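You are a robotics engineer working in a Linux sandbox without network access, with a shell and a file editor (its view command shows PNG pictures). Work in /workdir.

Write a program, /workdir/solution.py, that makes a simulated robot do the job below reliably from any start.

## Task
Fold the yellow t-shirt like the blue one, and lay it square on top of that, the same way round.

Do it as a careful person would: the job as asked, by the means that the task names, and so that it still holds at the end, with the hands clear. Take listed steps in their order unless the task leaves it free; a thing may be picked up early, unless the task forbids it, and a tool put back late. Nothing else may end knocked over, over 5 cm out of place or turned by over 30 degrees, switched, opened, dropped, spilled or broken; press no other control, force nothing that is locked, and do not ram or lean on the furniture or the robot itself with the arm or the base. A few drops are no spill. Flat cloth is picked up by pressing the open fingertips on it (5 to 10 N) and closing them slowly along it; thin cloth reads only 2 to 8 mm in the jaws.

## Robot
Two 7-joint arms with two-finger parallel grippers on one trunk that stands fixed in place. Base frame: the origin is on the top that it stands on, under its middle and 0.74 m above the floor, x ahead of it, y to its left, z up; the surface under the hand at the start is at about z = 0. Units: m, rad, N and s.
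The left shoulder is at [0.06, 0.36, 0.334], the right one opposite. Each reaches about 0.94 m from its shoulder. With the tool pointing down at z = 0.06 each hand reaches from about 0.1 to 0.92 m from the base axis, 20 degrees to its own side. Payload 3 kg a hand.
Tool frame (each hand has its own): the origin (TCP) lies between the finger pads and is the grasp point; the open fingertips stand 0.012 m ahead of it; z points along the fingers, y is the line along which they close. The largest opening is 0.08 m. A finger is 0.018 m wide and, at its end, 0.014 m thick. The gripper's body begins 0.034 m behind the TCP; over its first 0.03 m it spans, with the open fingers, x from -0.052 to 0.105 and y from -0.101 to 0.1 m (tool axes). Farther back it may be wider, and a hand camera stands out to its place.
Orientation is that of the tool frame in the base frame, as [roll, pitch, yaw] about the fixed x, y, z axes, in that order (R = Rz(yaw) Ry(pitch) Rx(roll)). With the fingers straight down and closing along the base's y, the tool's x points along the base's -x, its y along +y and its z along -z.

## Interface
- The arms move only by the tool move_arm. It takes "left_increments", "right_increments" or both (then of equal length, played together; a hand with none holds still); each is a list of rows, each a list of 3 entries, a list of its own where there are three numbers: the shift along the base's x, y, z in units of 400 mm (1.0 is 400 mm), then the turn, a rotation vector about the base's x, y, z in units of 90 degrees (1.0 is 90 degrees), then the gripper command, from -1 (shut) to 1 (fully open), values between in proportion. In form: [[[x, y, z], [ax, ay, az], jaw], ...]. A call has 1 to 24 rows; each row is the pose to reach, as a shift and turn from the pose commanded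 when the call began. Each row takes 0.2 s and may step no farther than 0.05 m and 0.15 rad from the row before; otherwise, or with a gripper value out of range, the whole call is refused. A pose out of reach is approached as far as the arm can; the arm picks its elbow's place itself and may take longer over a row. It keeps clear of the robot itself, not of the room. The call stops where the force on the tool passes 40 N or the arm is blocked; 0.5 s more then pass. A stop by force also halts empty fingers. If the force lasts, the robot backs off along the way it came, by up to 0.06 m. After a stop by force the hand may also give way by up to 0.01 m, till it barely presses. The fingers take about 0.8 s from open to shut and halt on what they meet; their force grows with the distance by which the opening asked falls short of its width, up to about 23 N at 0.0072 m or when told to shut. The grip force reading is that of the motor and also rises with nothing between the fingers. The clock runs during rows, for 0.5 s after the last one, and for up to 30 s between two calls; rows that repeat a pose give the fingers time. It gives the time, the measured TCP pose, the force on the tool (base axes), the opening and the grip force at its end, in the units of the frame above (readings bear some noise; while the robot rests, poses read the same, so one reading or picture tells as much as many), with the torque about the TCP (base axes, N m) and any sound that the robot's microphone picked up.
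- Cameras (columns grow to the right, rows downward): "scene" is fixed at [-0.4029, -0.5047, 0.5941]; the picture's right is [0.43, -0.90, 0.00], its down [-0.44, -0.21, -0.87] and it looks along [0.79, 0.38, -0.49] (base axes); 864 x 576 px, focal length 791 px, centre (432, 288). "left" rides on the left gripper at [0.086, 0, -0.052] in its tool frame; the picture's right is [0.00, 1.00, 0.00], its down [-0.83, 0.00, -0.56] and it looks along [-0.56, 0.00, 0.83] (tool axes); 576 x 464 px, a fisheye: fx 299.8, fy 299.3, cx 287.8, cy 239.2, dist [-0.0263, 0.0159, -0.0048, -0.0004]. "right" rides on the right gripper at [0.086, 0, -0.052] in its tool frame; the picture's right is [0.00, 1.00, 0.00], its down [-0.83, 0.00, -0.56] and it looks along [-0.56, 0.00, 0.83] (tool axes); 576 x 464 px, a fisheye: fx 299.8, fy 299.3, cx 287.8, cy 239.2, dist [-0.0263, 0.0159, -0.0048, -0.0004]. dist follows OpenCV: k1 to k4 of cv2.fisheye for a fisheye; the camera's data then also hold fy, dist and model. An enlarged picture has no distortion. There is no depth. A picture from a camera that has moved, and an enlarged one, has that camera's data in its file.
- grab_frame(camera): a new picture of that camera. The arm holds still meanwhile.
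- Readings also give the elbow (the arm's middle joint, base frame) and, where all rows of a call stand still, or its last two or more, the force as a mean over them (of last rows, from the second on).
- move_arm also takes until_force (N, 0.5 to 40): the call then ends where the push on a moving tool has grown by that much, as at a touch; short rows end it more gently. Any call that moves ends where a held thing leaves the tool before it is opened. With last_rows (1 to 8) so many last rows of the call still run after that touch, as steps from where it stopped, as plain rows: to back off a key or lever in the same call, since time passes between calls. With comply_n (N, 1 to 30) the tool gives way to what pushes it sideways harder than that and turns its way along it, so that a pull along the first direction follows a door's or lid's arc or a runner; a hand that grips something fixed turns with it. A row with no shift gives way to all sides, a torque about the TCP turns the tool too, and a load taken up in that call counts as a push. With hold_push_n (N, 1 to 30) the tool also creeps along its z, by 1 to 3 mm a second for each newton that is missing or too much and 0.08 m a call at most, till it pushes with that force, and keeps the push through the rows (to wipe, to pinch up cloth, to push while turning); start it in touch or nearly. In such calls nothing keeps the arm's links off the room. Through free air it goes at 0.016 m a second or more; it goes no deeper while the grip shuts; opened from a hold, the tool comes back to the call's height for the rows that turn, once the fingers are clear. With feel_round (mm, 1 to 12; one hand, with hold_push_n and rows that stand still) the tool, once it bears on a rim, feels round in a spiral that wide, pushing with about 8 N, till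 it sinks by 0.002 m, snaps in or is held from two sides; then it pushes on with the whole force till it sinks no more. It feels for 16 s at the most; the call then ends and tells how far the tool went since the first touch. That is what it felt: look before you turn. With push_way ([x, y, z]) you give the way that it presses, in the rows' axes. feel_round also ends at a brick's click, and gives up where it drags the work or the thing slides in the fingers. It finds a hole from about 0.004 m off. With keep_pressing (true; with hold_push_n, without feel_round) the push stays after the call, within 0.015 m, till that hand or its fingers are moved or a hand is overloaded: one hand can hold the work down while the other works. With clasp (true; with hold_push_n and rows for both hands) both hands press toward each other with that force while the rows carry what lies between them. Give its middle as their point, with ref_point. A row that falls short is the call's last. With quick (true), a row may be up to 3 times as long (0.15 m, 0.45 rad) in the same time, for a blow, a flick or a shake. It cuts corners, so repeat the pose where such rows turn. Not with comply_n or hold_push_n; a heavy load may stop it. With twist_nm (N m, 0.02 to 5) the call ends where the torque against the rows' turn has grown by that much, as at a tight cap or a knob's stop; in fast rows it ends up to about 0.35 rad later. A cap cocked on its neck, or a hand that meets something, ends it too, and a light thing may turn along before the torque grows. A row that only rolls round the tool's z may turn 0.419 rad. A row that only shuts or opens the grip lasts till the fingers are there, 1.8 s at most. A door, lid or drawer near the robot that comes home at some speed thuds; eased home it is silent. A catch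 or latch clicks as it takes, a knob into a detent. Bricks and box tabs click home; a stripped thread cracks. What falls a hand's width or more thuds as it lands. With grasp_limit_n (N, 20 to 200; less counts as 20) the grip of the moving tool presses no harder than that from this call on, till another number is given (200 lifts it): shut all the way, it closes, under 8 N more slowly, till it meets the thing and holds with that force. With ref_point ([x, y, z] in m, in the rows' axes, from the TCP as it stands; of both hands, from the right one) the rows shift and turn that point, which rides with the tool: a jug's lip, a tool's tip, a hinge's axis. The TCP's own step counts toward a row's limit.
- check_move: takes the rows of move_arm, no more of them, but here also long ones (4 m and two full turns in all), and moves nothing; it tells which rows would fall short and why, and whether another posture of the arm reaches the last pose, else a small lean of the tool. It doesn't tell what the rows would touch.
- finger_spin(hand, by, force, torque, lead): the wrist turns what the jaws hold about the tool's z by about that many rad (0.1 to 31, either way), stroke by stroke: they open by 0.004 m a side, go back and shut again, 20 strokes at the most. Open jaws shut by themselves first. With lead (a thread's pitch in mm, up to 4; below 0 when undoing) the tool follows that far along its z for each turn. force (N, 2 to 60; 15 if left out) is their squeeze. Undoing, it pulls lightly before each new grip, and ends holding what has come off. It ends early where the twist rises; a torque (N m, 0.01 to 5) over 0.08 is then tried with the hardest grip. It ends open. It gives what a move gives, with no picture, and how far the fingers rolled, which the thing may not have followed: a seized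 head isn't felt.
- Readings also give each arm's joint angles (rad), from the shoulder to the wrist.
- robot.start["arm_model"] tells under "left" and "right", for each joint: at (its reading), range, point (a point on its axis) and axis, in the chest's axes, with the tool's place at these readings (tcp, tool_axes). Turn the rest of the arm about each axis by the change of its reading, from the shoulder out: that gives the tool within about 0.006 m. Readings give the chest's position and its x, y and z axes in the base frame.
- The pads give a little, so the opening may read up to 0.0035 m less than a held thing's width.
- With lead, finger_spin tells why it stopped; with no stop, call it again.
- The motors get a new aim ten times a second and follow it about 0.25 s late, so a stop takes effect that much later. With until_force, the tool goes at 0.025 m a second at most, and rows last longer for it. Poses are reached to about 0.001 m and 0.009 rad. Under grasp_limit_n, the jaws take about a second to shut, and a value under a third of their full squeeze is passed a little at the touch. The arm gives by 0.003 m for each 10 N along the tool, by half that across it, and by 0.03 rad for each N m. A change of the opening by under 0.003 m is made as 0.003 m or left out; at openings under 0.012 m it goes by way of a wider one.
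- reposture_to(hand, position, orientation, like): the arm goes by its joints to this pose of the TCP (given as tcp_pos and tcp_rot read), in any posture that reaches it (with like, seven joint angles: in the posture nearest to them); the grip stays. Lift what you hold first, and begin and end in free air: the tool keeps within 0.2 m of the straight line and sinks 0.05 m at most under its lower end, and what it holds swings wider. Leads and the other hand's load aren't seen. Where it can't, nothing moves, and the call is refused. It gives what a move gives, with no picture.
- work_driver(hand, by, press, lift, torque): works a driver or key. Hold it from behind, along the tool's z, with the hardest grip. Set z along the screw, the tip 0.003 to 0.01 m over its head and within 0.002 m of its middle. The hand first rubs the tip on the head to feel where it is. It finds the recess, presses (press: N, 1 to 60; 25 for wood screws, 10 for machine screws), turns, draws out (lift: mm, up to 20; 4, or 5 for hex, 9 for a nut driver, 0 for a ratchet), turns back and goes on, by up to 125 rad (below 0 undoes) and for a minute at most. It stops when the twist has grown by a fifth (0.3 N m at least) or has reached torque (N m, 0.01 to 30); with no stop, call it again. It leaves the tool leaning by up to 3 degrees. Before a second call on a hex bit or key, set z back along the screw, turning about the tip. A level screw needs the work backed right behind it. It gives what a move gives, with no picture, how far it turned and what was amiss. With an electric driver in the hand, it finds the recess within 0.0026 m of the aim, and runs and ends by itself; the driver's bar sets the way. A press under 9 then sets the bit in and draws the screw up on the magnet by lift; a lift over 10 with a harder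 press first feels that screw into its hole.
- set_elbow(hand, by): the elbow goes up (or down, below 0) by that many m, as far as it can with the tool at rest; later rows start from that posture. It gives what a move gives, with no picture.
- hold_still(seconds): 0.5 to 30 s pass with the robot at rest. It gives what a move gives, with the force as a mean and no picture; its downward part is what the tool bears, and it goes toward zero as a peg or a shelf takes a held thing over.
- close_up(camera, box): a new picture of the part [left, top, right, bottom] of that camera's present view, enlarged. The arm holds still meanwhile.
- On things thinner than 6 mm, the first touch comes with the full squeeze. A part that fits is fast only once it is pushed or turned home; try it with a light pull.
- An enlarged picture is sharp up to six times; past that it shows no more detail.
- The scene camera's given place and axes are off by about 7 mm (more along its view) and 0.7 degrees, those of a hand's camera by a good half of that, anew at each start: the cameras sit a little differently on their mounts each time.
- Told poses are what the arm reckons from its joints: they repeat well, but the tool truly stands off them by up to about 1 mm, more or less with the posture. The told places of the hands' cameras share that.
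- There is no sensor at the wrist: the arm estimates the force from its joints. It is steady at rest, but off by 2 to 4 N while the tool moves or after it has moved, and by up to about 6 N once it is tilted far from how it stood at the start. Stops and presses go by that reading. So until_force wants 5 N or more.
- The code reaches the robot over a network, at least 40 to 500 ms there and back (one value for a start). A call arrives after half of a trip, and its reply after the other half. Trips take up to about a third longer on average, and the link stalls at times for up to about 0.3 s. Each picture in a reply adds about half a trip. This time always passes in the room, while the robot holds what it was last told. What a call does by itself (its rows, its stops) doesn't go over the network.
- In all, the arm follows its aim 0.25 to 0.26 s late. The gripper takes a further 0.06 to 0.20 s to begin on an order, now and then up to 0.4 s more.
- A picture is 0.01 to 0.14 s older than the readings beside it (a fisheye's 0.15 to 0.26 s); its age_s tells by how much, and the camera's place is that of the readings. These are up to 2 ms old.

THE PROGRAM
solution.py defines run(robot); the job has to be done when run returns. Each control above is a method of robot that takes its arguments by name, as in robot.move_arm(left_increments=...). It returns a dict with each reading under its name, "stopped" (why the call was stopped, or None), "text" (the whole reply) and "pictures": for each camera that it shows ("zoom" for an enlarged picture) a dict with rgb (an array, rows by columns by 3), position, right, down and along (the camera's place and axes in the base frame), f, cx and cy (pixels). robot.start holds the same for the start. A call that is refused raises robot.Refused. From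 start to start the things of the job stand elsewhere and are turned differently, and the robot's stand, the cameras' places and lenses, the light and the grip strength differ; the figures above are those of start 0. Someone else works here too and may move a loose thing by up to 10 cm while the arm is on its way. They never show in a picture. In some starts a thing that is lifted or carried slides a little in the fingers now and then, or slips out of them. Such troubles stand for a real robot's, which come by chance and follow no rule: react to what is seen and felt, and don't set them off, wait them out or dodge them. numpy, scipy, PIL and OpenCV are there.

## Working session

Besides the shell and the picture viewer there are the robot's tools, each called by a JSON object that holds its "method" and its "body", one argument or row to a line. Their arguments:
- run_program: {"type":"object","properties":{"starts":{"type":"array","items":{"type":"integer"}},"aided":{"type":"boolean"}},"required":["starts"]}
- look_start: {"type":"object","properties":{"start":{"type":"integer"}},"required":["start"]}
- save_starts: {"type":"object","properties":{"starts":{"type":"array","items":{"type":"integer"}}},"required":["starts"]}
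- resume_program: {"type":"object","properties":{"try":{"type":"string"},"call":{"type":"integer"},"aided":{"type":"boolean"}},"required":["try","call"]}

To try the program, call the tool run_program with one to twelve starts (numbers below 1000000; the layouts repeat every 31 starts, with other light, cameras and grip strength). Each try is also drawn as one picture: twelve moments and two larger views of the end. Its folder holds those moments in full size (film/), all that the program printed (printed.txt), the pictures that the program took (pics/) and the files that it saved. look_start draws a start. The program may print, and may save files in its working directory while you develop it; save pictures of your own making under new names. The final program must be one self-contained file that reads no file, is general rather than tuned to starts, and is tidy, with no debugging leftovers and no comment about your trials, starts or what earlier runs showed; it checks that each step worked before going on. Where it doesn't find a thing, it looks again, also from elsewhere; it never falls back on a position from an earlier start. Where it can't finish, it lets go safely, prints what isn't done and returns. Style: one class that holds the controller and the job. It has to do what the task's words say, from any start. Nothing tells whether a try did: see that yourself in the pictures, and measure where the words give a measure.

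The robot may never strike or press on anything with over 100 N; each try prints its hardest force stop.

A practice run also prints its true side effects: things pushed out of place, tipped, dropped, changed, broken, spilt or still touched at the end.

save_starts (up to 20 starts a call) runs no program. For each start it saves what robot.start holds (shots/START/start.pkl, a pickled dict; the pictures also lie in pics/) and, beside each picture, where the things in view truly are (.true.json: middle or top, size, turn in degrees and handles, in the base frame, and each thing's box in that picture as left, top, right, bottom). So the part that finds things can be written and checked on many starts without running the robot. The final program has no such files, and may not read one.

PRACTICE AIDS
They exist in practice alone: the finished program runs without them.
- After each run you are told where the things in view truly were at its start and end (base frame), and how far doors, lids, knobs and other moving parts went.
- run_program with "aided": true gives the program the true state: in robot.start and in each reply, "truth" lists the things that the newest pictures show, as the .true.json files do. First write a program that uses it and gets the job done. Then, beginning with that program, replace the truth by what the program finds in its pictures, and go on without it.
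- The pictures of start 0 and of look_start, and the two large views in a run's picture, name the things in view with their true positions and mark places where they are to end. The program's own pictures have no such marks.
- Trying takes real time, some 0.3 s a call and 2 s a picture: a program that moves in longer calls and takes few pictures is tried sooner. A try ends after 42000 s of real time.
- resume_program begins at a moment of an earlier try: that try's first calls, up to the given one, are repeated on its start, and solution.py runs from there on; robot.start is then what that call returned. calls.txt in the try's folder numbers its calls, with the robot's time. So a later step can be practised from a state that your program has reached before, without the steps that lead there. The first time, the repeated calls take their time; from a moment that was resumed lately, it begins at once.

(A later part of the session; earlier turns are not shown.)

View /workdir/tmp/scenes0.png

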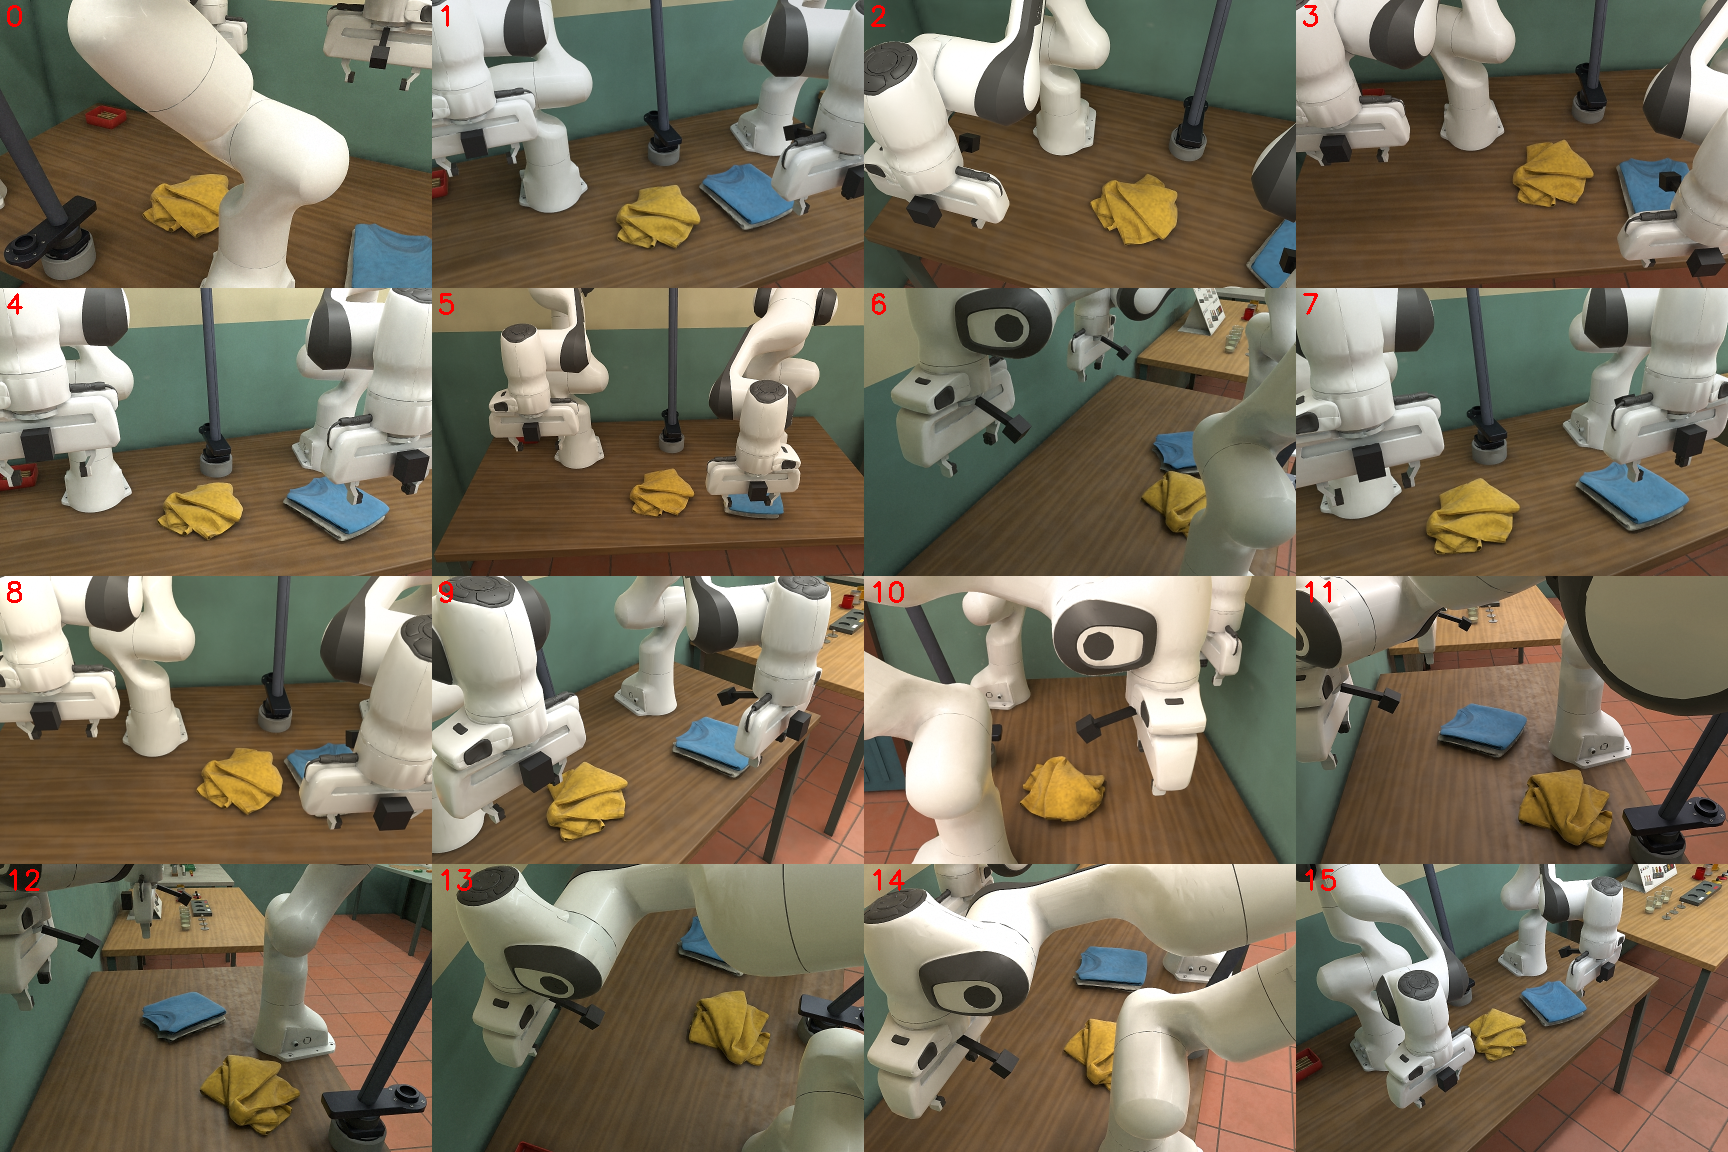

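View /workdir/tmp/scenes1.png

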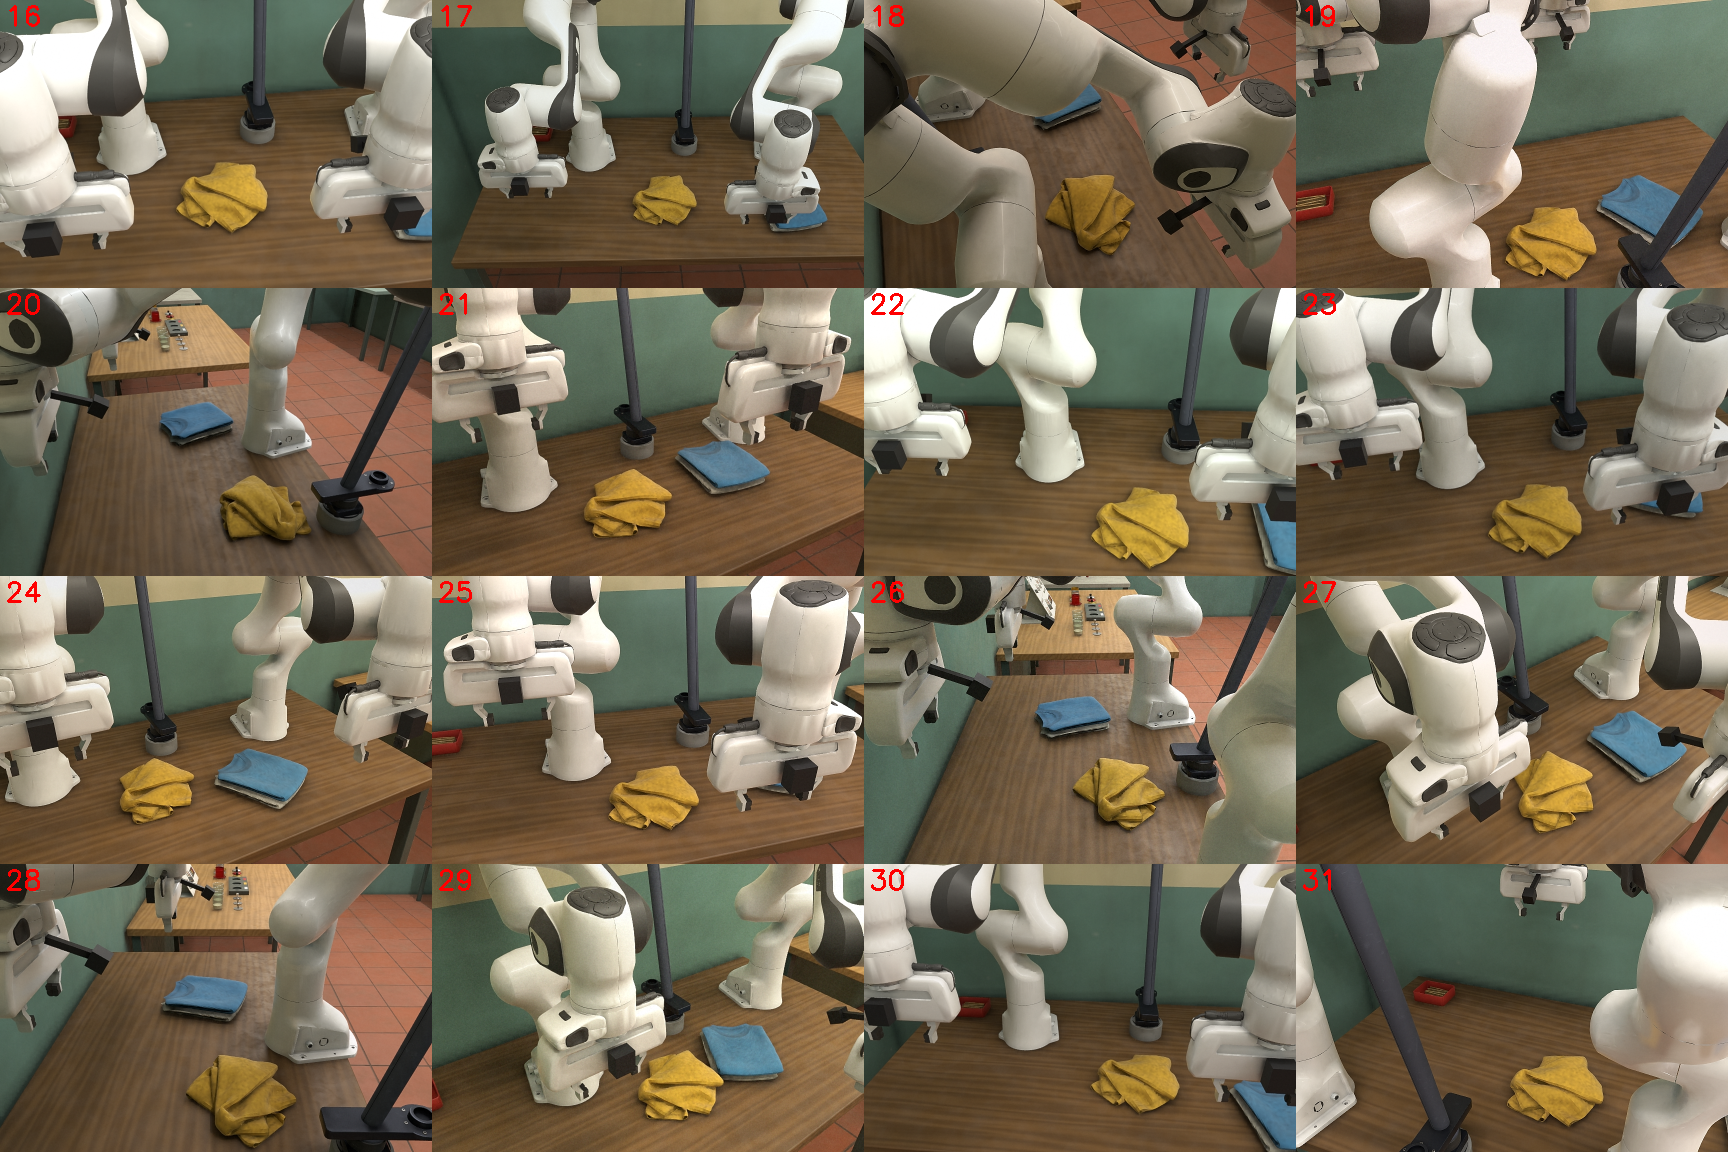

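```bash
mkdir -p /workdir/dev; cd /workdir; cat > dev/base.py <<'EOF'
import time, pickle
import numpy as np
import cv2
from scipy.spatial.transform import Rotation as Rot, Slerp

HANDS = ("left", "right")
DOWN = Rot.from_euler("xyz", [np.pi, 0, np.pi])


def tool(yaw=0.0, tilt=0.0, roll=0.0):
    """yaw about z; tilt>0 swings the fingers toward the camera's side"""
    return Rot.from_euler("z", yaw) * Rot.from_euler("y", tilt) * Rot.from_euler("x", roll) * DOWN


class Base:
    def __init__(self, robot):
        self.robot = robot
        self.state = robot.start
        self.pos = {h: np.array(robot.start[h + "_tcp_pos"], float) for h in HANDS}
        self.rot = {h: Rot.from_euler("xyz", robot.start[h + "_tcp_rot"]) for h in HANDS}
        self.jaw = {h: 1.0 if robot.start[h + "_width"] > 0.02 else -1.0 for h in HANDS}
        self.n = 0
        self.t0 = time.time()

    def note(self, r):
        self.state = r
        return r

    def sync(self):
        for h in HANDS:
            self.pos[h] = np.array(self.state[h + "_tcp_pos"], float)
            self.rot[h] = Rot.from_euler("xyz", self.state[h + "_tcp_rot"])

    def play(self, paths, **kw):
        n = max(len(p) for p in paths.values())
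        paths = {h: list(p) + [p[-1]] * (n - len(p)) for h, p in paths.items()}
        for a in range(0, n, 24):
            args = {}
            for h, p in paths.items():
                rows = []
                for pos, rot, jaw in p[a:a + 24]:
                    rows.append([((np.asarray(pos) - self.pos[h]) / 0.4).tolist(),
                                 ((rot * self.rot[h].inv()).as_rotvec() / (np.pi / 2)).tolist(), float(jaw)])
                args[h + "_increments"] = rows
            r = self.note(self.robot.move_arm(**args, **kw))
            for h, p in paths.items():
                self.pos[h], self.rot[h], self.jaw[h] = p[min(a + 23, n - 1)]
                self.pos[h] = np.array(self.pos[h], float)
            if r["stopped"] or "hold_push_n" in kw:
                self.sync()
            if r["stopped"]:
                print("stopped:", r["stopped"])
                break
        return r

    def go(self, step=0.045, turn=0.14, **kw):
        goals = {h: kw.pop(h) for h in HANDS if h in kw}
        paths = {h: [] for h in goals}
        goals = {h: g if isinstance(g, list) else [g] for h, g in goals.items()}
        cur = {h: (self.pos[h], self.rot[h], self.jaw[h]) for h in goals}
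        for i in range(max(len(g) for g in goals.values())):
            nxt = {}
            n = 1
            for h, g in goals.items():
                p, r, j = (list(g[min(i, len(g) - 1)]) + [None, None])[:3]
                p = cur[h][0] if p is None else np.array(p, float)
                r = cur[h][1] if r is None else r
                j = cur[h][2] if j is None else j
                nxt[h] = (p, r, j)
                n = max(n, int(np.ceil(np.linalg.norm(p - cur[h][0]) / step)), int(np.ceil((r * cur[h][1].inv()).magnitude() / turn)))
            for h in goals:
                w = (nxt[h][1] * cur[h][1].inv()).as_rotvec()
                for k in range(1, n + 1):
                    paths[h].append((cur[h][0] + (nxt[h][0] - cur[h][0]) * k / n, Rot.from_rotvec(w * k / n) * cur[h][1], nxt[h][2]))
            cur = nxt
        return self.play(paths, **kw)

    def show(self, tag=""):
        s = self.state
        print(f"[{tag}] t={s['time']} real={time.time()-self.t0:.0f}", *(f"\n   {h}: {s[h+'_tcp_pos']} F{s[h+'_ft_force']} w={s[h+'_width']} g={s[h+'_grip_force']} q={s[h+'_joint angles']}" for h in HANDS))
        for t in s.get("truth", []):
            if "yellow" in t["name"]:
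                print("   ", t)

    def snap(self, cam, tag, box=None):
        r = self.robot.grab_frame(camera=cam) if box is None else self.robot.close_up(camera=cam, box=box)
        p = r["pictures"][cam if box is None else "zoom"]
        pickle.dump(p, open(f"{tag}.pkl", "wb"))
        if "truth" in r:
            print(tag, [t for t in r["truth"] if "yellow" in t["name"]])
        return p
EOF
cat > dev/e1.py <<'EOF'

def run(robot):
    import os
    print(os.getcwd(), os.listdir('.'))
    b = Base(robot)
    b.show('start')
    r = b.go(left=([0.35, 0.30, 0.5], tool(0, 0.5)), right=([0.35, -0.3, 0.5], tool(0, 0.5)))
    print(r['text']); print(r.keys(), r['pictures'].keys())
    b.show('up')
    b.snap('left', 'upL'); b.snap('right', 'upR')
    b.show('snapped')
    T = {t['name']: t for t in robot.start['truth']}
    c = np.array(T['yellow t-shirt']['centre'])
    b.go(right=([c[0] + 0.04, c[1], 0.3], tool(0, 0.5)))
    b.show('over')
    b.snap('right', 'heap')
    p = b.snap('right', 'heapz', [138, 80, 438, 330])
    print({k: v for k, v in p.items() if k != 'rgb'}, p['rgb'].shape)
    c = np.array(T['folded blue t-shirt']['centre'])
    b.go(left=([c[0] + 0.04, c[1], 0.3], tool(0, 0.5)))
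    b.snap('left', 'pile')
    p = b.snap('left', 'pilez', [138, 80, 438, 330])
    b.show('end')
EOF
cat dev/base.py dev/e1.py > solution.py
```

```text
(no output)
```

{"method": "run_program", "body": {
  "starts": [7],
  "aided": true
}}

```text
start 7: the program ran to its end; ended at 7 s after 9 calls; force stops 0; side effects: none; picture: runs/004_start7/film.png
truly, at the start (base frame, m): yellow t-shirt middle [0.241, -0.138, 0.022], its own corners (two of the hem, then the upper outer ends) [[0.287, -0.107, 0.003], [0.238, -0.145, 0.002], [0.198, -0.082, 0.001], [0.303, -0.245, 0.002]], the middle of its top edge [0.201, -0.18, 0.002], 22% lying open; folded blue t-shirt middle [0.33, 0.235, 0.031], turned 95.0 degrees; folded white t-shirt middle [0.318, 0.228, 0.01], turned 93.0 degrees
truly, at the end (base frame, m): yellow t-shirt middle [0.241, -0.138, 0.022], its own corners (two of the hem, then the upper outer ends) [[0.287, -0.107, 0.003], [0.238, -0.145, 0.002], [0.198, -0.082, 0.001], [0.303, -0.245, 0.002]], the middle of its top edge [0.201, -0.18, 0.002], 22% lying open; folded blue t-shirt middle [0.33, 0.235, 0.031], turned 95.0 degrees; folded white t-shirt middle [0.318, 0.228, 0.01], turned 93.0 degrees
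 0.011], [0.314, -0.244, 0.005]], 'top_z': 0.065, 'own_corners': [[0.287, -0.107, 0.003], [0.238, -0.145, 0.002], [0.198, -0.082, 0.001], [0.303, -0.245, 0.002]], 'lies_open': 0.22, 'neck': [0.201, -0.18, 0.002]}
heap [{'name': 'yellow t-shirt', 'centre': [0.241, -0.138, 0.022], 'corners': [[0.347, -0.103, 0.015], [0.222, -0.045, 0.017], [0.141, -0.186, 0.011], [0.314, -0.244, 0.005]], 'top_z': 0.065, 'own_corners': [[0.287, -0.107, 0.003], [0.238, -0.145, 0.002], [0.198, -0.082, 0.001], [0.303, -0.245, 0.002]], 'lies_open': 0.22, 'neck': [0.201, -0.18, 0.002]}]
heapz [{'name': 'yellow t-shirt', 'centre': [0.241, -0.138, 0.022], 'corners': [[0.347, -0.103, 0.015], [0.222, -0.045, 0.017], [0.141, -0.186, 0.011], [0.314, -0.244, 0.005]], 'top_z': 0.065, 'own_corners': [[0.287, -0.107, 0.003], [0.238, -0.145, 0.002], [0.198, -0.082, 0.001], [0.303, -0.245, 0.002]], 'lies_open': 0.22, 'neck': [0.201, -0.18, 0.002]}]
{'position': array([ 0.23  , -0.1386,  0.3882]), 'right': array([ 0.0029,  1.    , -0.0015]), 'down': array([ 0.9955, -0.0027,  0.0947]), 'along': array([ 0.0947, -0.0018, -0.9955]), 'f': 462.2, 'cx': 287.3, 'cy': 360.8, 'age_s': 0.202} (576, 576, 3)
pile [{'name': 'yellow t-shirt', 'centre': [0.241, -0.138, 0.022], 'corners': [[0.347, -0.103, 0.015], [0.222, -0.045, 0.017], [0.141, -0.186, 0.011], [0.314, -0.244, 0.005]], 'top_z': 0.065, 'own_corners': [[0.287, -0.107, 0.003], [0.238, -0.145, 0.002], [0.198, -0.082, 0.001], [0.303, -0.245, 0.002]], 'lies_open': 0.22, 'neck': [0.201, -0.18, 0.002]}]
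pilez [{'name': 'yellow t-shirt', 'centre': [0.241, -0.138, 0.022], 'corners': [[0.347, -0.103, 0.015], [0.222, -0.045, 0.017], [0.141, -0.186, 0.011], [0.314, -0.244, 0.005]], 'top_z': 0.065, 'own_corners': [[0.287, -0.107, 0.003], [0.238, -0.145, 0.002], [0.198, -0.082, 0.001], [0.303, -0.245, 0.002]], 'lies_open': 0.22, 'neck': [0.201, -0.18, 0.002]}]
[end] t=6.6 real=8 
   left: [0.3694, 0.2348, 0.3004] F[0.3, 1.0, 1.2] w=0.0801 g=0.0 q=[0.302, -0.311, 0.0, 2.45, 0.14, 1.485, 0.253] 
   right: [0.2805, -0.1382, 0.3005] F[1.4, 1.8, 1.7] w=0.0801 g=0.0 q=[0.237, -0.463, 0.353, 2.562, 0.398, 1.482, 0.393]
    {'name': 'yellow t-shirt', 'centre': [0.241, -0.138, 0.022], 'corners': [[0.347, -0.103, 0.015], [0.222, -0.045, 0.017], [0.141, -0.186, 0.011], [0.314, -0.244, 0.005]], 'top_z': 0.065, 'own_corners': [[0.287, -0.107, 0.003], [0.238, -0.145, 0.002], [0.198, -0.082, 0.001], [0.303, -0.245, 0.002]], 'lies_open': 0.22, 'neck': [0.201, -0.18, 0.002]}
```

```bash
cd /workdir; ls -R runs/004_start7; head -30 runs/004_start7/printed.txt | cut -c1-400; cat runs/004_start7/calls.txt | cut -c1-300
```

```text
runs/004_start7:
calls.txt
film
film.png
heap.pkl
heapz.pkl
pics
pile.pkl
pilez.pkl
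printed.txt
solution.py
upL.pkl
upR.pkl

runs/004_start7/film:
00_0s.png
01_0s.png
02_0s.png
03_7s.png
04_7s.png
05_7s.png
06_7s.png
07_7s.png
08_7s.png
09_7s.png
10_7s.png
11_7s.png

runs/004_start7/pics:
000_left.json
000_left.png
000_right.json
000_right.png
000_scene.json
000_scene.png
002_left.json
002_left.png
003_right.json
003_right.png
005_right.json
005_right.png
006_zoom.json
006_zoom.png
009_left.json
009_left.png
010_zoom.json
010_zoom.png
/workdir/runs/004_start7 ['.link', 'solution.py', 'printed.txt', 'pics']
[start] t=0.0 real=0 
   left: [0.5564, 0.0632, 0.2721] F[0.0, 0.0, 0.0] w=0.0801 g=0.1 q=[0.426, 0.152, 0.115, 2.037, -0.021, 0.955, 0.553] 
   right: [0.4389, -0.3406, 0.28] F[0.0, 0.0, 0.0] w=0.0801 g=0.1 q=[0.038, -0.452, 0.014, 2.674, 0.007, 0.92, 0.045]
    {'name': 'yellow t-shirt', 'centre': [0.241, -0.138, 0.022], 'corners': [[0.347, -0.103, 0.015], [0.222, -0.045, 0.017], [0.141, -0.186, 0.011], [0.314, -0.244, 0.005]], 'top_z': 0.065, 'own_corners': [[0.287, -0.107, 0.003], [0.238, -0.145, 0.002], [0.198, -0.082, 0.001], [0.303, -0.245, 0.002]], 'lies_open': 0.22, 'neck': [0.201, -0.18, 0.002]}
time: 2.4
left_tcp_pos: [0.3494, 0.2998, 0.5005]
left_tcp_rot: [-3.141, -0.494, 3.14]
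left_ft_force: [-0.2, 0.5, 1.1]
left_ft_torque: [0.04, -0.09, 0.19]
left_width: 0.0801
left_grip_force: 0.0
left_joint angles: [0.265, -0.478, -0.091, 2.077, 0.056, 2.026, 0.206]
left_elbow: [-0.0083, 0.3861, 0.6521]
right_tcp_pos: [0.3505, -0.2995, 0.5005]
right_tcp_rot: [-3.14, -0.498, 3.138]
right_ft_force: [-0.3, 0.9, -0.6]
right_ft_torque: [-0.04, 0.02, 0.0]
right_width: 0.0801
right_grip_force: 0.0
right_joint angles: [0.079, -0.471, 0.051, 2.072, 0.089, 2.035, 0.141]
right_elbow: [-0.0099, -0.3611, 0.6528]
left joints allow a turn about the tool's z of: [5.411, -3.665]
right joints allow a turn about the tool's z of: [3.665, -5.411]
chest position: [-0.0, 0.0002, 0.3341]
chest axes: [[1.0, 0.0001, 0.0], [-0.0001, 1.0, 0.0], [0.0, 0.0, 1.0]]
dict_keys(['stopped', 'text', 'time', 'left_tcp_pos', 'left_tcp_rot', 'left_ft_force', 'left_ft_torque', 'left_width', 'left_grip_force', 'left_joint angles', 'left_elbow', 'right_tcp_pos', 'right_tcp_rot', 'right_ft_force', 'right_ft_torque', 'right_width', 'right_grip_force', 'right_joint angles', 'right_elbow', "left joints allow a turn about the tool's z of", "right joints allow a turn about t
[up] t=2.4 real=1 
   left: [0.3494, 0.2998, 0.5005] F[-0.2, 0.5, 1.1] w=0.0801 g=0.0 q=[0.265, -0.478, -0.091, 2.077, 0.056, 2.026, 0.206] 
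   right: [0.3505, -0.2995, 0.5005] F[-0.3, 0.9, -0.6] w=0.0801 g=0.0 q=[0.079, -0.471, 0.051, 2.072, 0.089, 2.035, 0.141]
1 2.4 s move_arm
2 2.6 s grab_frame
3 2.7 s grab_frame
4 4.6 s move_arm
5 4.7 s grab_frame
6 4.8 s close_up
7 6.6 s move_arm
8 6.8 s grab_frame
9 6.9 s close_up
```

View /workdir/runs/004_start7/film.png

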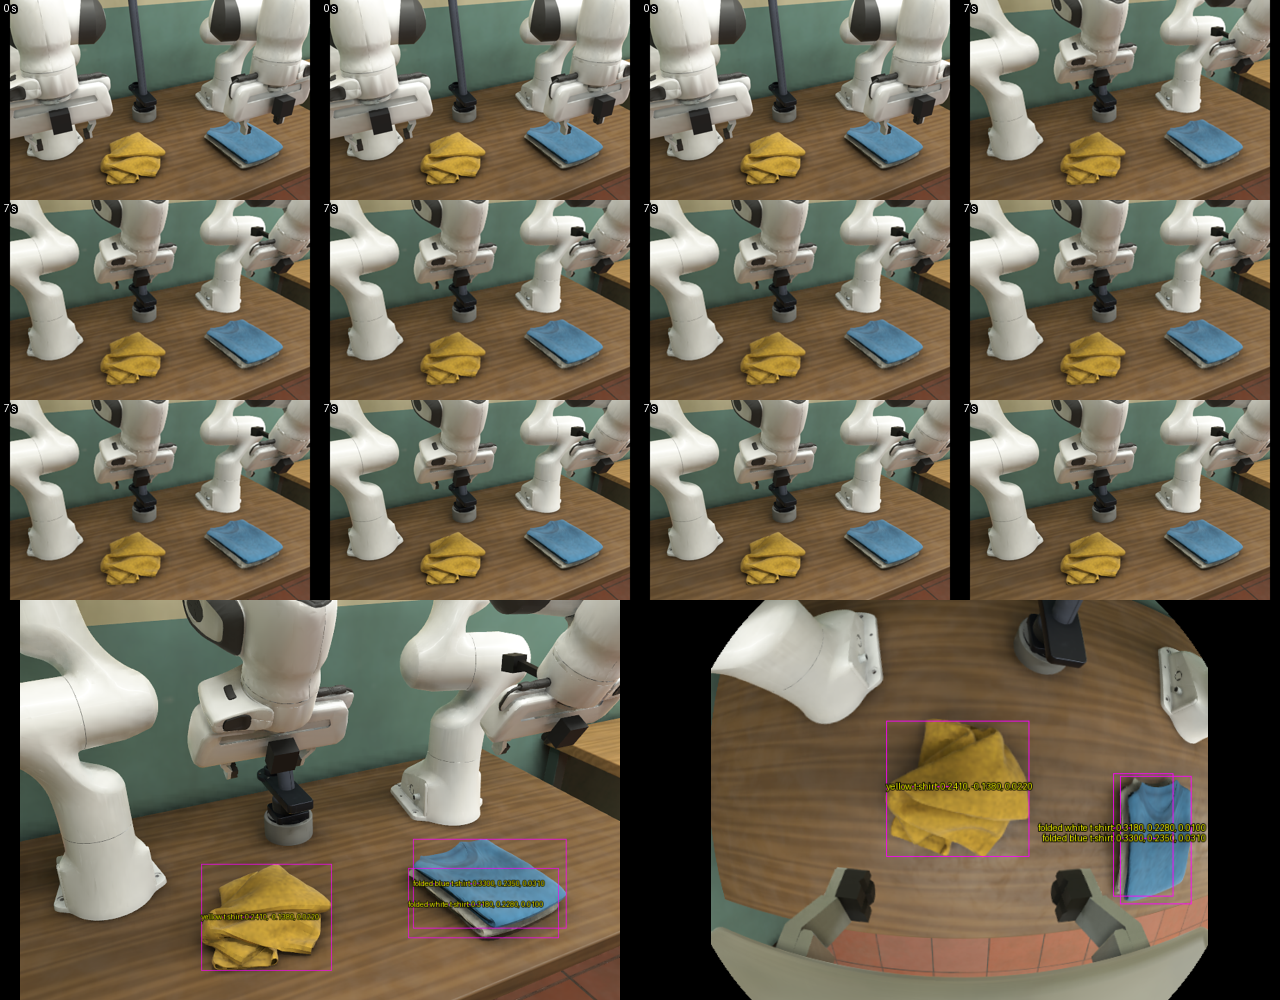

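```bash
cd /workdir; cat > dev/vis.py <<'EOF'
import cv2, json, pickle, glob, os, sys
import numpy as np
def load(png):
    p = json.load(open(png[:-4] + '.json'))
    p = {k: (np.array(v) if isinstance(v, list) else v) for k, v in p.items()}
    p['rgb'] = cv2.imread(png)[:, :, ::-1].copy()
    return p
def project(p, P):
    d = np.asarray(P, float) - p['position']
    x, y, z = d @ p['right'], d @ p['down'], d @ p['along']
    if p.get('model') == 'fisheye':
        r = np.hypot(x, y) + 1e-12
        th = np.arctan2(r, z); k = p['dist']
        td = th * (1 + k[0] * th**2 + k[1] * th**4 + k[2] * th**6 + k[3] * th**8)
        u, v = p['f'] * td * x / r + p['cx'], p['fy'] * td * y / r + p['cy']
        bad = th > 1.2
    else:
        u, v = p['f'] * x / z + p['cx'], p['f'] * y / z + p['cy']; bad = z <= 0
    return np.where(bad, -1e4, u), np.where(bad, -1e4, v)
def ortho(p, z=0.0, xr=(-0.2, 0.85), yr=(-0.9, 0.9), res=0.002, grid=True):
    xs = np.arange(xr[1], xr[0], -res); ys = np.arange(yr[1], yr[0], -res)
    X, Y = np.meshgrid(xs, ys, indexing='ij')
    u, v = project(p, np.stack([X, Y, np.full_like(X, z)], -1))
    im = cv2.remap(p['rgb'], (u - .5).astype(np.float32), (v - .5).astype(np.float32), cv2.INTER_LINEAR)
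    if grid:
        for x in np.arange(np.ceil(xr[0] * 10) / 10, xr[1], 0.1):
            for y in np.arange(np.ceil(yr[0] * 10) / 10, yr[1], 0.1):
                cv2.circle(im, (int(round((yr[1] - y) / res)), int(round((xr[1] - x) / res))), 1, (255, 255, 255), -1)
            cv2.putText(im, f'{x:.1f}', (2, int((xr[1] - x) / res) + 4), 0, 0.4, (0, 255, 255), 1)
        for y in np.arange(np.ceil(yr[0] * 10) / 10, yr[1], 0.1):
            cv2.putText(im, f'{y:.1f}', (int((yr[1] - y) / res) - 12, 12), 0, 0.4, (0, 255, 255), 1)
    return im
def save(name, rgb): cv2.imwrite(name, np.ascontiguousarray(rgb[:, :, ::-1]))
def montage(ims, cols, w=None, labels=None):
    out = []
    H = None
    for i, im in enumerate(ims):
        if isinstance(im, str):
            lab = os.path.basename(im)[:-4]; im = cv2.imread(im)[:, :, ::-1]
        else: lab = ''
        if labels: lab = labels[i]
        if w: im = cv2.resize(im, (w, int(im.shape[0] * w / im.shape[1])), interpolation=cv2.INTER_AREA)
        im = np.ascontiguousarray(im)
        cv2.putText(im, lab, (4, im.shape[0] - 6), 0, 0.5, (255, 0, 255), 1, cv2.LINE_AA)
        out.append(im)
    H = max(i.shape[0] for i in out); W = max(i.shape[1] for i in out)
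    out = [np.pad(i, ((0, H - i.shape[0]), (0, W - i.shape[1]), (0, 0))) for i in out]
    while len(out) % cols: out.append(np.zeros_like(out[0]))
    return np.vstack([np.hstack(out[i:i + cols]) for i in range(0, len(out), cols)])
EOF
python3 -c "
import sys; sys.path.insert(0,'dev')
from vis import *
d='runs/004_start7/pics/'
save('tmp/a.png',montage([d+'006_zoom.png',d+'010_zoom.png'],2))
save('tmp/b.png',montage([ortho(load(d+'002_left.png')),ortho(load(d+'003_right.png'))],1))
"
```

```text
(no output)
```

View /workdir/tmp/a.png

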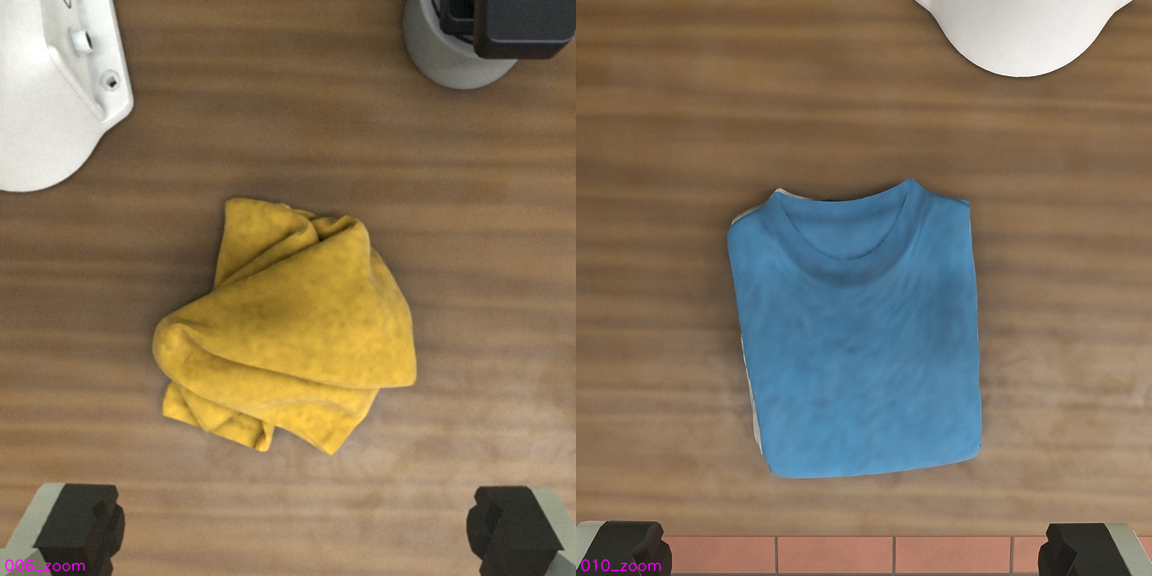

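View /workdir/tmp/b.png

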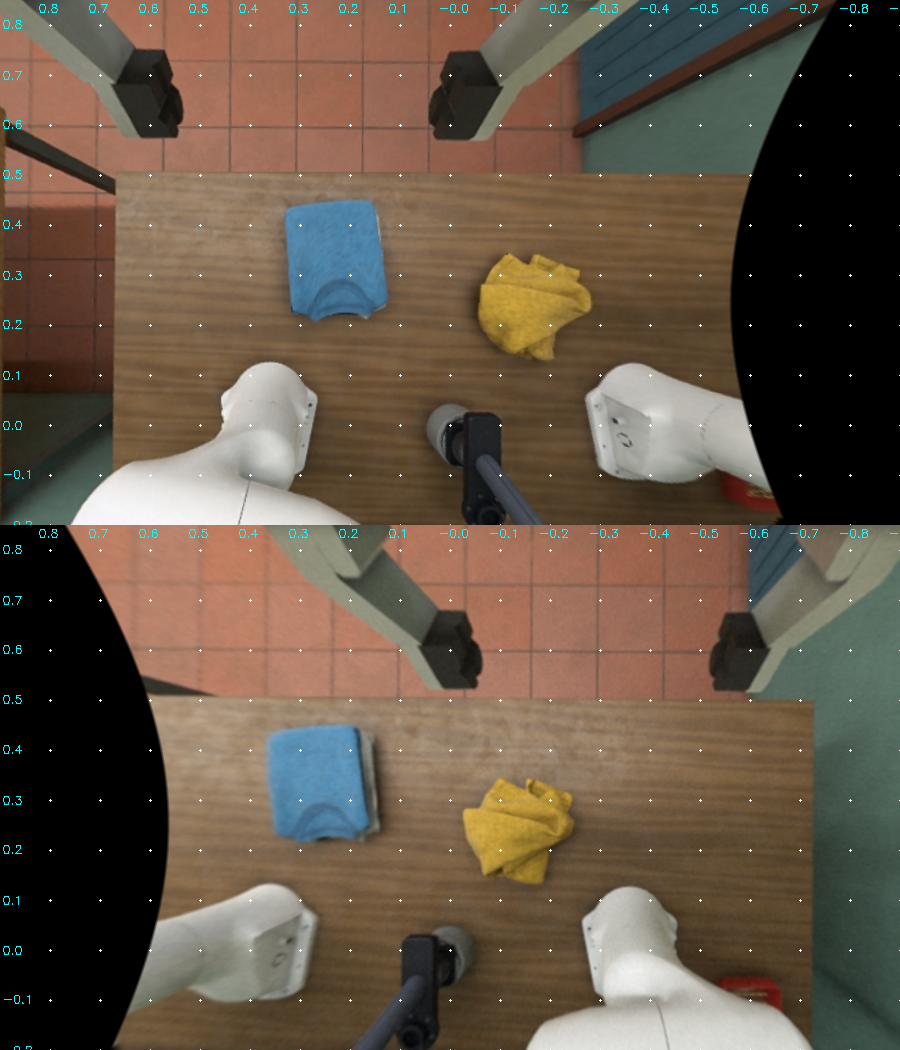

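```bash
cd /workdir; cat > dev/e2.py <<'EOF'

def run(robot):
    b = Base(robot)
    r = b.go(left=([0.38, 0.33, 0.55], tool(0, 0.45)), right=([0.38, -0.33, 0.55], tool(0, 0.45)))
    robot.grab_frame(camera='left'); robot.grab_frame(camera='right')
EOF
cat dev/base.py dev/e2.py > solution.py
```

```text
(no output)
```

{"method": "run_program", "body": {
  "starts": [0,1,2,3,4,5,6,7,8,9,10,11]
}}

```text
start 0: the program ran to its end; ended at 4 s after 3 calls; force stops 0; side effects: none; picture: runs/005_start0/film.png
truly, at the start (base frame, m): yellow t-shirt middle [0.261, -0.151, 0.022], its own corners (two of the hem, then the upper outer ends) [[0.22, -0.189, 0.003], [0.263, -0.144, 0.002], [0.311, -0.2, 0.001], [0.184, -0.055, 0.002]], the middle of its top edge [0.294, -0.104, 0.002], 22% lying open; folded blue t-shirt middle [0.232, -0.598, 0.031], turned -87.0 degrees; folded white t-shirt middle [0.244, -0.592, 0.01], turned -89.0 degrees
truly, at the end (base frame, m): yellow t-shirt middle [0.261, -0.151, 0.022], its own corners (two of the hem, then the upper outer ends) [[0.22, -0.189, 0.003], [0.263, -0.144, 0.002], [0.311, -0.2, 0.001], [0.184, -0.055, 0.002]], the middle of its top edge [0.294, -0.104, 0.002], 22% lying open

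start 1: the program ran to its end; ended at 4 s after 3 calls; force stops 0; side effects: none; picture: runs/005_start1/film.png
truly, at the start (base frame, m): yellow t-shirt middle [0.253, -0.124, 0.022], its own corners (two of the hem, then the upper outer ends) [[0.307, -0.11, 0.003], [0.248, -0.129, 0.002], [0.233, -0.057, 0.001], [0.275, -0.245, 0.002]], the middle of its top edge [0.202, -0.149, 0.002], 22% lying open
truly, at the end (base frame, m): yellow t-shirt middle [0.253, -0.124, 0.022], its own corners (two of the hem, then the upper outer ends) [[0.307, -0.11, 0.003], [0.248, -0.129, 0.002], [0.233, -0.057, 0.001], [0.275, -0.245, 0.002]], the middle of its top edge [0.202, -0.149, 0.002], 22% lying open

start 2: the program ran to its end; ended at 3 s after 3 calls; force stops 0; side effects: none; picture: runs/005_start2/film.png
truly, at the start (base frame, m): yellow t-shirt middle [0.248, -0.088, 0.022], its own corners (two of the hem, then the upper outer ends) [[0.303, -0.08, 0.003], [0.243, -0.092, 0.002], [0.234, -0.019, 0.001], [0.258, -0.21, 0.002]], the middle of its top edge [0.194, -0.108, 0.002], 22% lying open
truly, at the end (base frame, m): yellow t-shirt middle [0.248, -0.088, 0.022], its own corners (two of the hem, then the upper outer ends) [[0.303, -0.08, 0.003], [0.243, -0.092, 0.002], [0.234, -0.019, 0.001], [0.258, -0.21, 0.002]], the middle of its top edge [0.194, -0.108, 0.002], 22% lying open

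start 3: the program ran to its end; ended at 4 s after 3 calls; force stops 0; side effects: none; picture: runs/005_start3/film.png
truly, at the start (base frame, m): yellow t-shirt middle [0.235, -0.148, 0.022], its own corners (two of the hem, then the upper outer ends) [[0.278, -0.113, 0.003], [0.232, -0.155, 0.002], [0.188, -0.097, 0.001], [0.306, -0.249, 0.002]], the middle of its top edge [0.199, -0.194, 0.002], 22% lying open; folded blue t-shirt middle [0.332, 0.112, 0.031], turned 86.0 degrees; folded white t-shirt middle [0.323, 0.113, 0.01], turned 83.0 degrees
truly, at the end (base frame, m): yellow t-shirt middle [0.235, -0.148, 0.022], its own corners (two of the hem, then the upper outer ends) [[0.278, -0.113, 0.003], [0.232, -0.155, 0.002], [0.188, -0.097, 0.001], [0.306, -0.249, 0.002]], the middle of its top edge [0.199, -0.194, 0.002], 22% lying open

start 4: the program ran to its end; ended at 4 s after 3 calls; force stops 0; side effects: none; picture: runs/005_start4/film.png
truly, at the start (base frame, m): yellow t-shirt middle [0.211, -0.086, 0.022], its own corners (two of the hem, then the upper outer ends) [[0.266, -0.081, 0.003], [0.205, -0.09, 0.002], [0.201, -0.016, 0.001], [0.213, -0.209, 0.001]], the middle of its top edge [0.156, -0.103, 0.002], 22% lying open
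truly, at the end (base frame, m): yellow t-shirt middle [0.211, -0.086, 0.022], its own corners (two of the hem, then the upper outer ends) [[0.266, -0.081, 0.003], [0.205, -0.09, 0.002], [0.201, -0.016, 0.001], [0.213, -0.209, 0.001]], the middle of its top edge [0.156, -0.103, 0.002], 22% lying open

start 5: the program ran to its end; ended at 3 s after 3 calls; force stops 0; side effects: none; picture: runs/005_start5/film.png
truly, at the start (base frame, m): yellow t-shirt middle [0.292, -0.061, 0.022], its own corners (two of the hem, then the upper outer ends) [[0.336, -0.028, 0.003], [0.289, -0.068, 0.002], [0.246, -0.008, 0.001], [0.36, -0.164, 0.002]], the middle of its top edge [0.255, -0.106, 0.002], 22% lying open; folded blue t-shirt middle [0.314, 0.233, 0.031], turned 82.0 degrees; folded white t-shirt middle [0.304, 0.237, 0.01], turned 79.0 degrees
truly, at the end (base frame, m): yellow t-shirt middle [0.292, -0.061, 0.022], its own corners (two of the hem, then the upper outer ends) [[0.336, -0.028, 0.003], [0.289, -0.068, 0.002], [0.246, -0.008, 0.001], [0.36, -0.164, 0.002]], the middle of its top edge [0.255, -0.106, 0.002], 22% lying open

start 6: the program ran to its end; ended at 4 s after 3 calls; force stops 0; side effects: none; picture: runs/005_start6/film.png
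truly, at the start (base frame, m): yellow t-shirt middle [0.17, 0.088, 0.022], its own corners (two of the hem, then the upper outer ends) [[0.12, 0.064, 0.003], [0.174, 0.094, 0.002], [0.203, 0.026, 0.001], [0.124, 0.202, 0.002]], the middle of its top edge [0.215, 0.124, 0.002], 22% lying open; wooden peg middle [0.516, 0.64, 0.012], turned -87.0 degrees; wooden peg middle [0.54, 0.64, 0.012], turned 88.0 degrees; peg tin middle [0.54, 0.64, 0.018], turned -90.0 degrees; wooden peg middle [0.563, 0.64, 0.012], turned -92.0 degrees; folded blue t-shirt middle [0.207, -0.14, 0.031], turned -55.0 degrees; folded white t-shirt middle [0.212, -0.135, 0.01], turned -58.0 degrees
truly, at the end (base frame, m): yellow t-shirt middle [0.17, 0.088, 0.022], its own corners (two of the hem, then the upper outer ends) [[0.12, 0.064, 0.003], [0.174, 0.094, 0.002], [0.203, 0.026, 0.001], [0.124, 0.202, 0.002]], the middle of its top edge [0.215, 0.124, 0.002], 22% lying open

start 7: the program ran to its end; ended at 3 s after 3 calls; force stops 0; side effects: none; picture: runs/005_start7/film.png
truly, at the start (base frame, m): yellow t-shirt middle [0.241, -0.138, 0.022], its own corners (two of the hem, then the upper outer ends) [[0.287, -0.107, 0.003], [0.238, -0.145, 0.002], [0.198, -0.082, 0.001], [0.303, -0.245, 0.002]], the middle of its top edge [0.201, -0.18, 0.002], 22% lying open; folded blue t-shirt middle [0.33, 0.235, 0.031], turned 95.0 degrees; folded white t-shirt middle [0.318, 0.228, 0.01], turned 93.0 degrees
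truly, at the end (base frame, m): yellow t-shirt middle [0.241, -0.138, 0.022], its own corners (two of the hem, then the upper outer ends) [[0.287, -0.107, 0.003], [0.238, -0.145, 0.002], [0.198, -0.082, 0.001], [0.303, -0.245, 0.002]], the middle of its top edge [0.201, -0.18, 0.002], 22% lying open

start 8: the program ran to its end; ended at 3 s after 3 calls; force stops 0; side effects: none; picture: runs/005_start8/film.png
truly, at the start (base frame, m): yellow t-shirt middle [0.235, -0.119, 0.022], its own corners (two of the hem, then the upper outer ends) [[0.289, -0.106, 0.003], [0.23, -0.124, 0.002], [0.215, -0.052, 0.001], [0.256, -0.24, 0.001]], the middle of its top edge [0.183, -0.144, 0.002], 22% lying open
truly, at the end (base frame, m): yellow t-shirt middle [0.235, -0.119, 0.022], its own corners (two of the hem, then the upper outer ends) [[0.289, -0.106, 0.003], [0.23, -0.124, 0.002], [0.215, -0.052, 0.001], [0.256, -0.24, 0.001]], the middle of its top edge [0.183, -0.144, 0.002], 22% lying open

start 9: the program ran to its end; ended at 3 s after 3 calls; force stops 0; side effects: none; picture: runs/005_start9/film.png
truly, at the start (base frame, m): yellow t-shirt middle [0.228, -0.099, 0.022], its own corners (two of the hem, then the upper outer ends) [[0.277, -0.073, 0.003], [0.224, -0.105, 0.002], [0.192, -0.038, 0.001], [0.277, -0.212, 0.002]], the middle of its top edge [0.184, -0.136, 0.002], 22% lying open; folded blue t-shirt middle [0.356, 0.288, 0.031], turned 97.0 degrees; folded white t-shirt middle [0.344, 0.278, 0.01], turned 95.0 degrees
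truly, at the end (base frame, m): yellow t-shirt middle [0.228, -0.099, 0.022], its own corners (two of the hem, then the upper outer ends) [[0.277, -0.073, 0.003], [0.224, -0.105, 0.002], [0.192, -0.038, 0.001], [0.277, -0.212, 0.002]], the middle of its top edge [0.184, -0.136, 0.002], 22% lying open

start 10: the program ran to its end; ended at 3 s after 3 calls; force stops 0; side effects: none; picture: runs/005_start10/film.png
truly, at the start (base frame, m): yellow t-shirt middle [0.23, -0.141, 0.022], its own corners (two of the hem, then the upper outer ends) [[0.183, -0.17, 0.003], [0.233, -0.135, 0.002], [0.27, -0.198, 0.001], [0.172, -0.032, 0.002]], the middle of its top edge [0.271, -0.1, 0.002], 22% lying open; folded blue t-shirt middle [0.155, -0.588, 0.031], turned -90.0 degrees; folded white t-shirt middle [0.165, -0.585, 0.01], turned -92.0 degrees
truly, at the end (base frame, m): yellow t-shirt middle [0.23, -0.141, 0.022], its own corners (two of the hem, then the upper outer ends) [[0.183, -0.17, 0.003], [0.233, -0.135, 0.002], [0.27, -0.198, 0.001], [0.172, -0.032, 0.002]], the middle of its top edge [0.271, -0.1, 0.002], 22% lying open

start 11: the program ran to its end; ended at 3 s after 3 calls; force stops 0; side effects: none; picture: runs/005_start11/film.png
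truly, at the start (base frame, m): yellow t-shirt middle [0.149, -0.141, 0.022], its own corners (two of the hem, then the upper outer ends) [[0.098, -0.163, 0.003], [0.154, -0.136, 0.002], [0.18, -0.204, 0.001], [0.109, -0.025, 0.002]], the middle of its top edge [0.196, -0.108, 0.002], 22% lying open; folded blue t-shirt middle [0.305, -0.464, 0.031], turned -122.0 degrees; folded white t-shirt middle [0.313, -0.461, 0.01], turned -124.0 degrees
truly, at the end (base frame, m): yellow t-shirt middle [0.149, -0.141, 0.022], its own corners (two of the hem, then the upper outer ends) [[0.098, -0.163, 0.003], [0.154, -0.136, 0.002], [0.18, -0.204, 0.001], [0.109, -0.025, 0.002]], the middle of its top edge [0.196, -0.108, 0.002], 22% lying open
```

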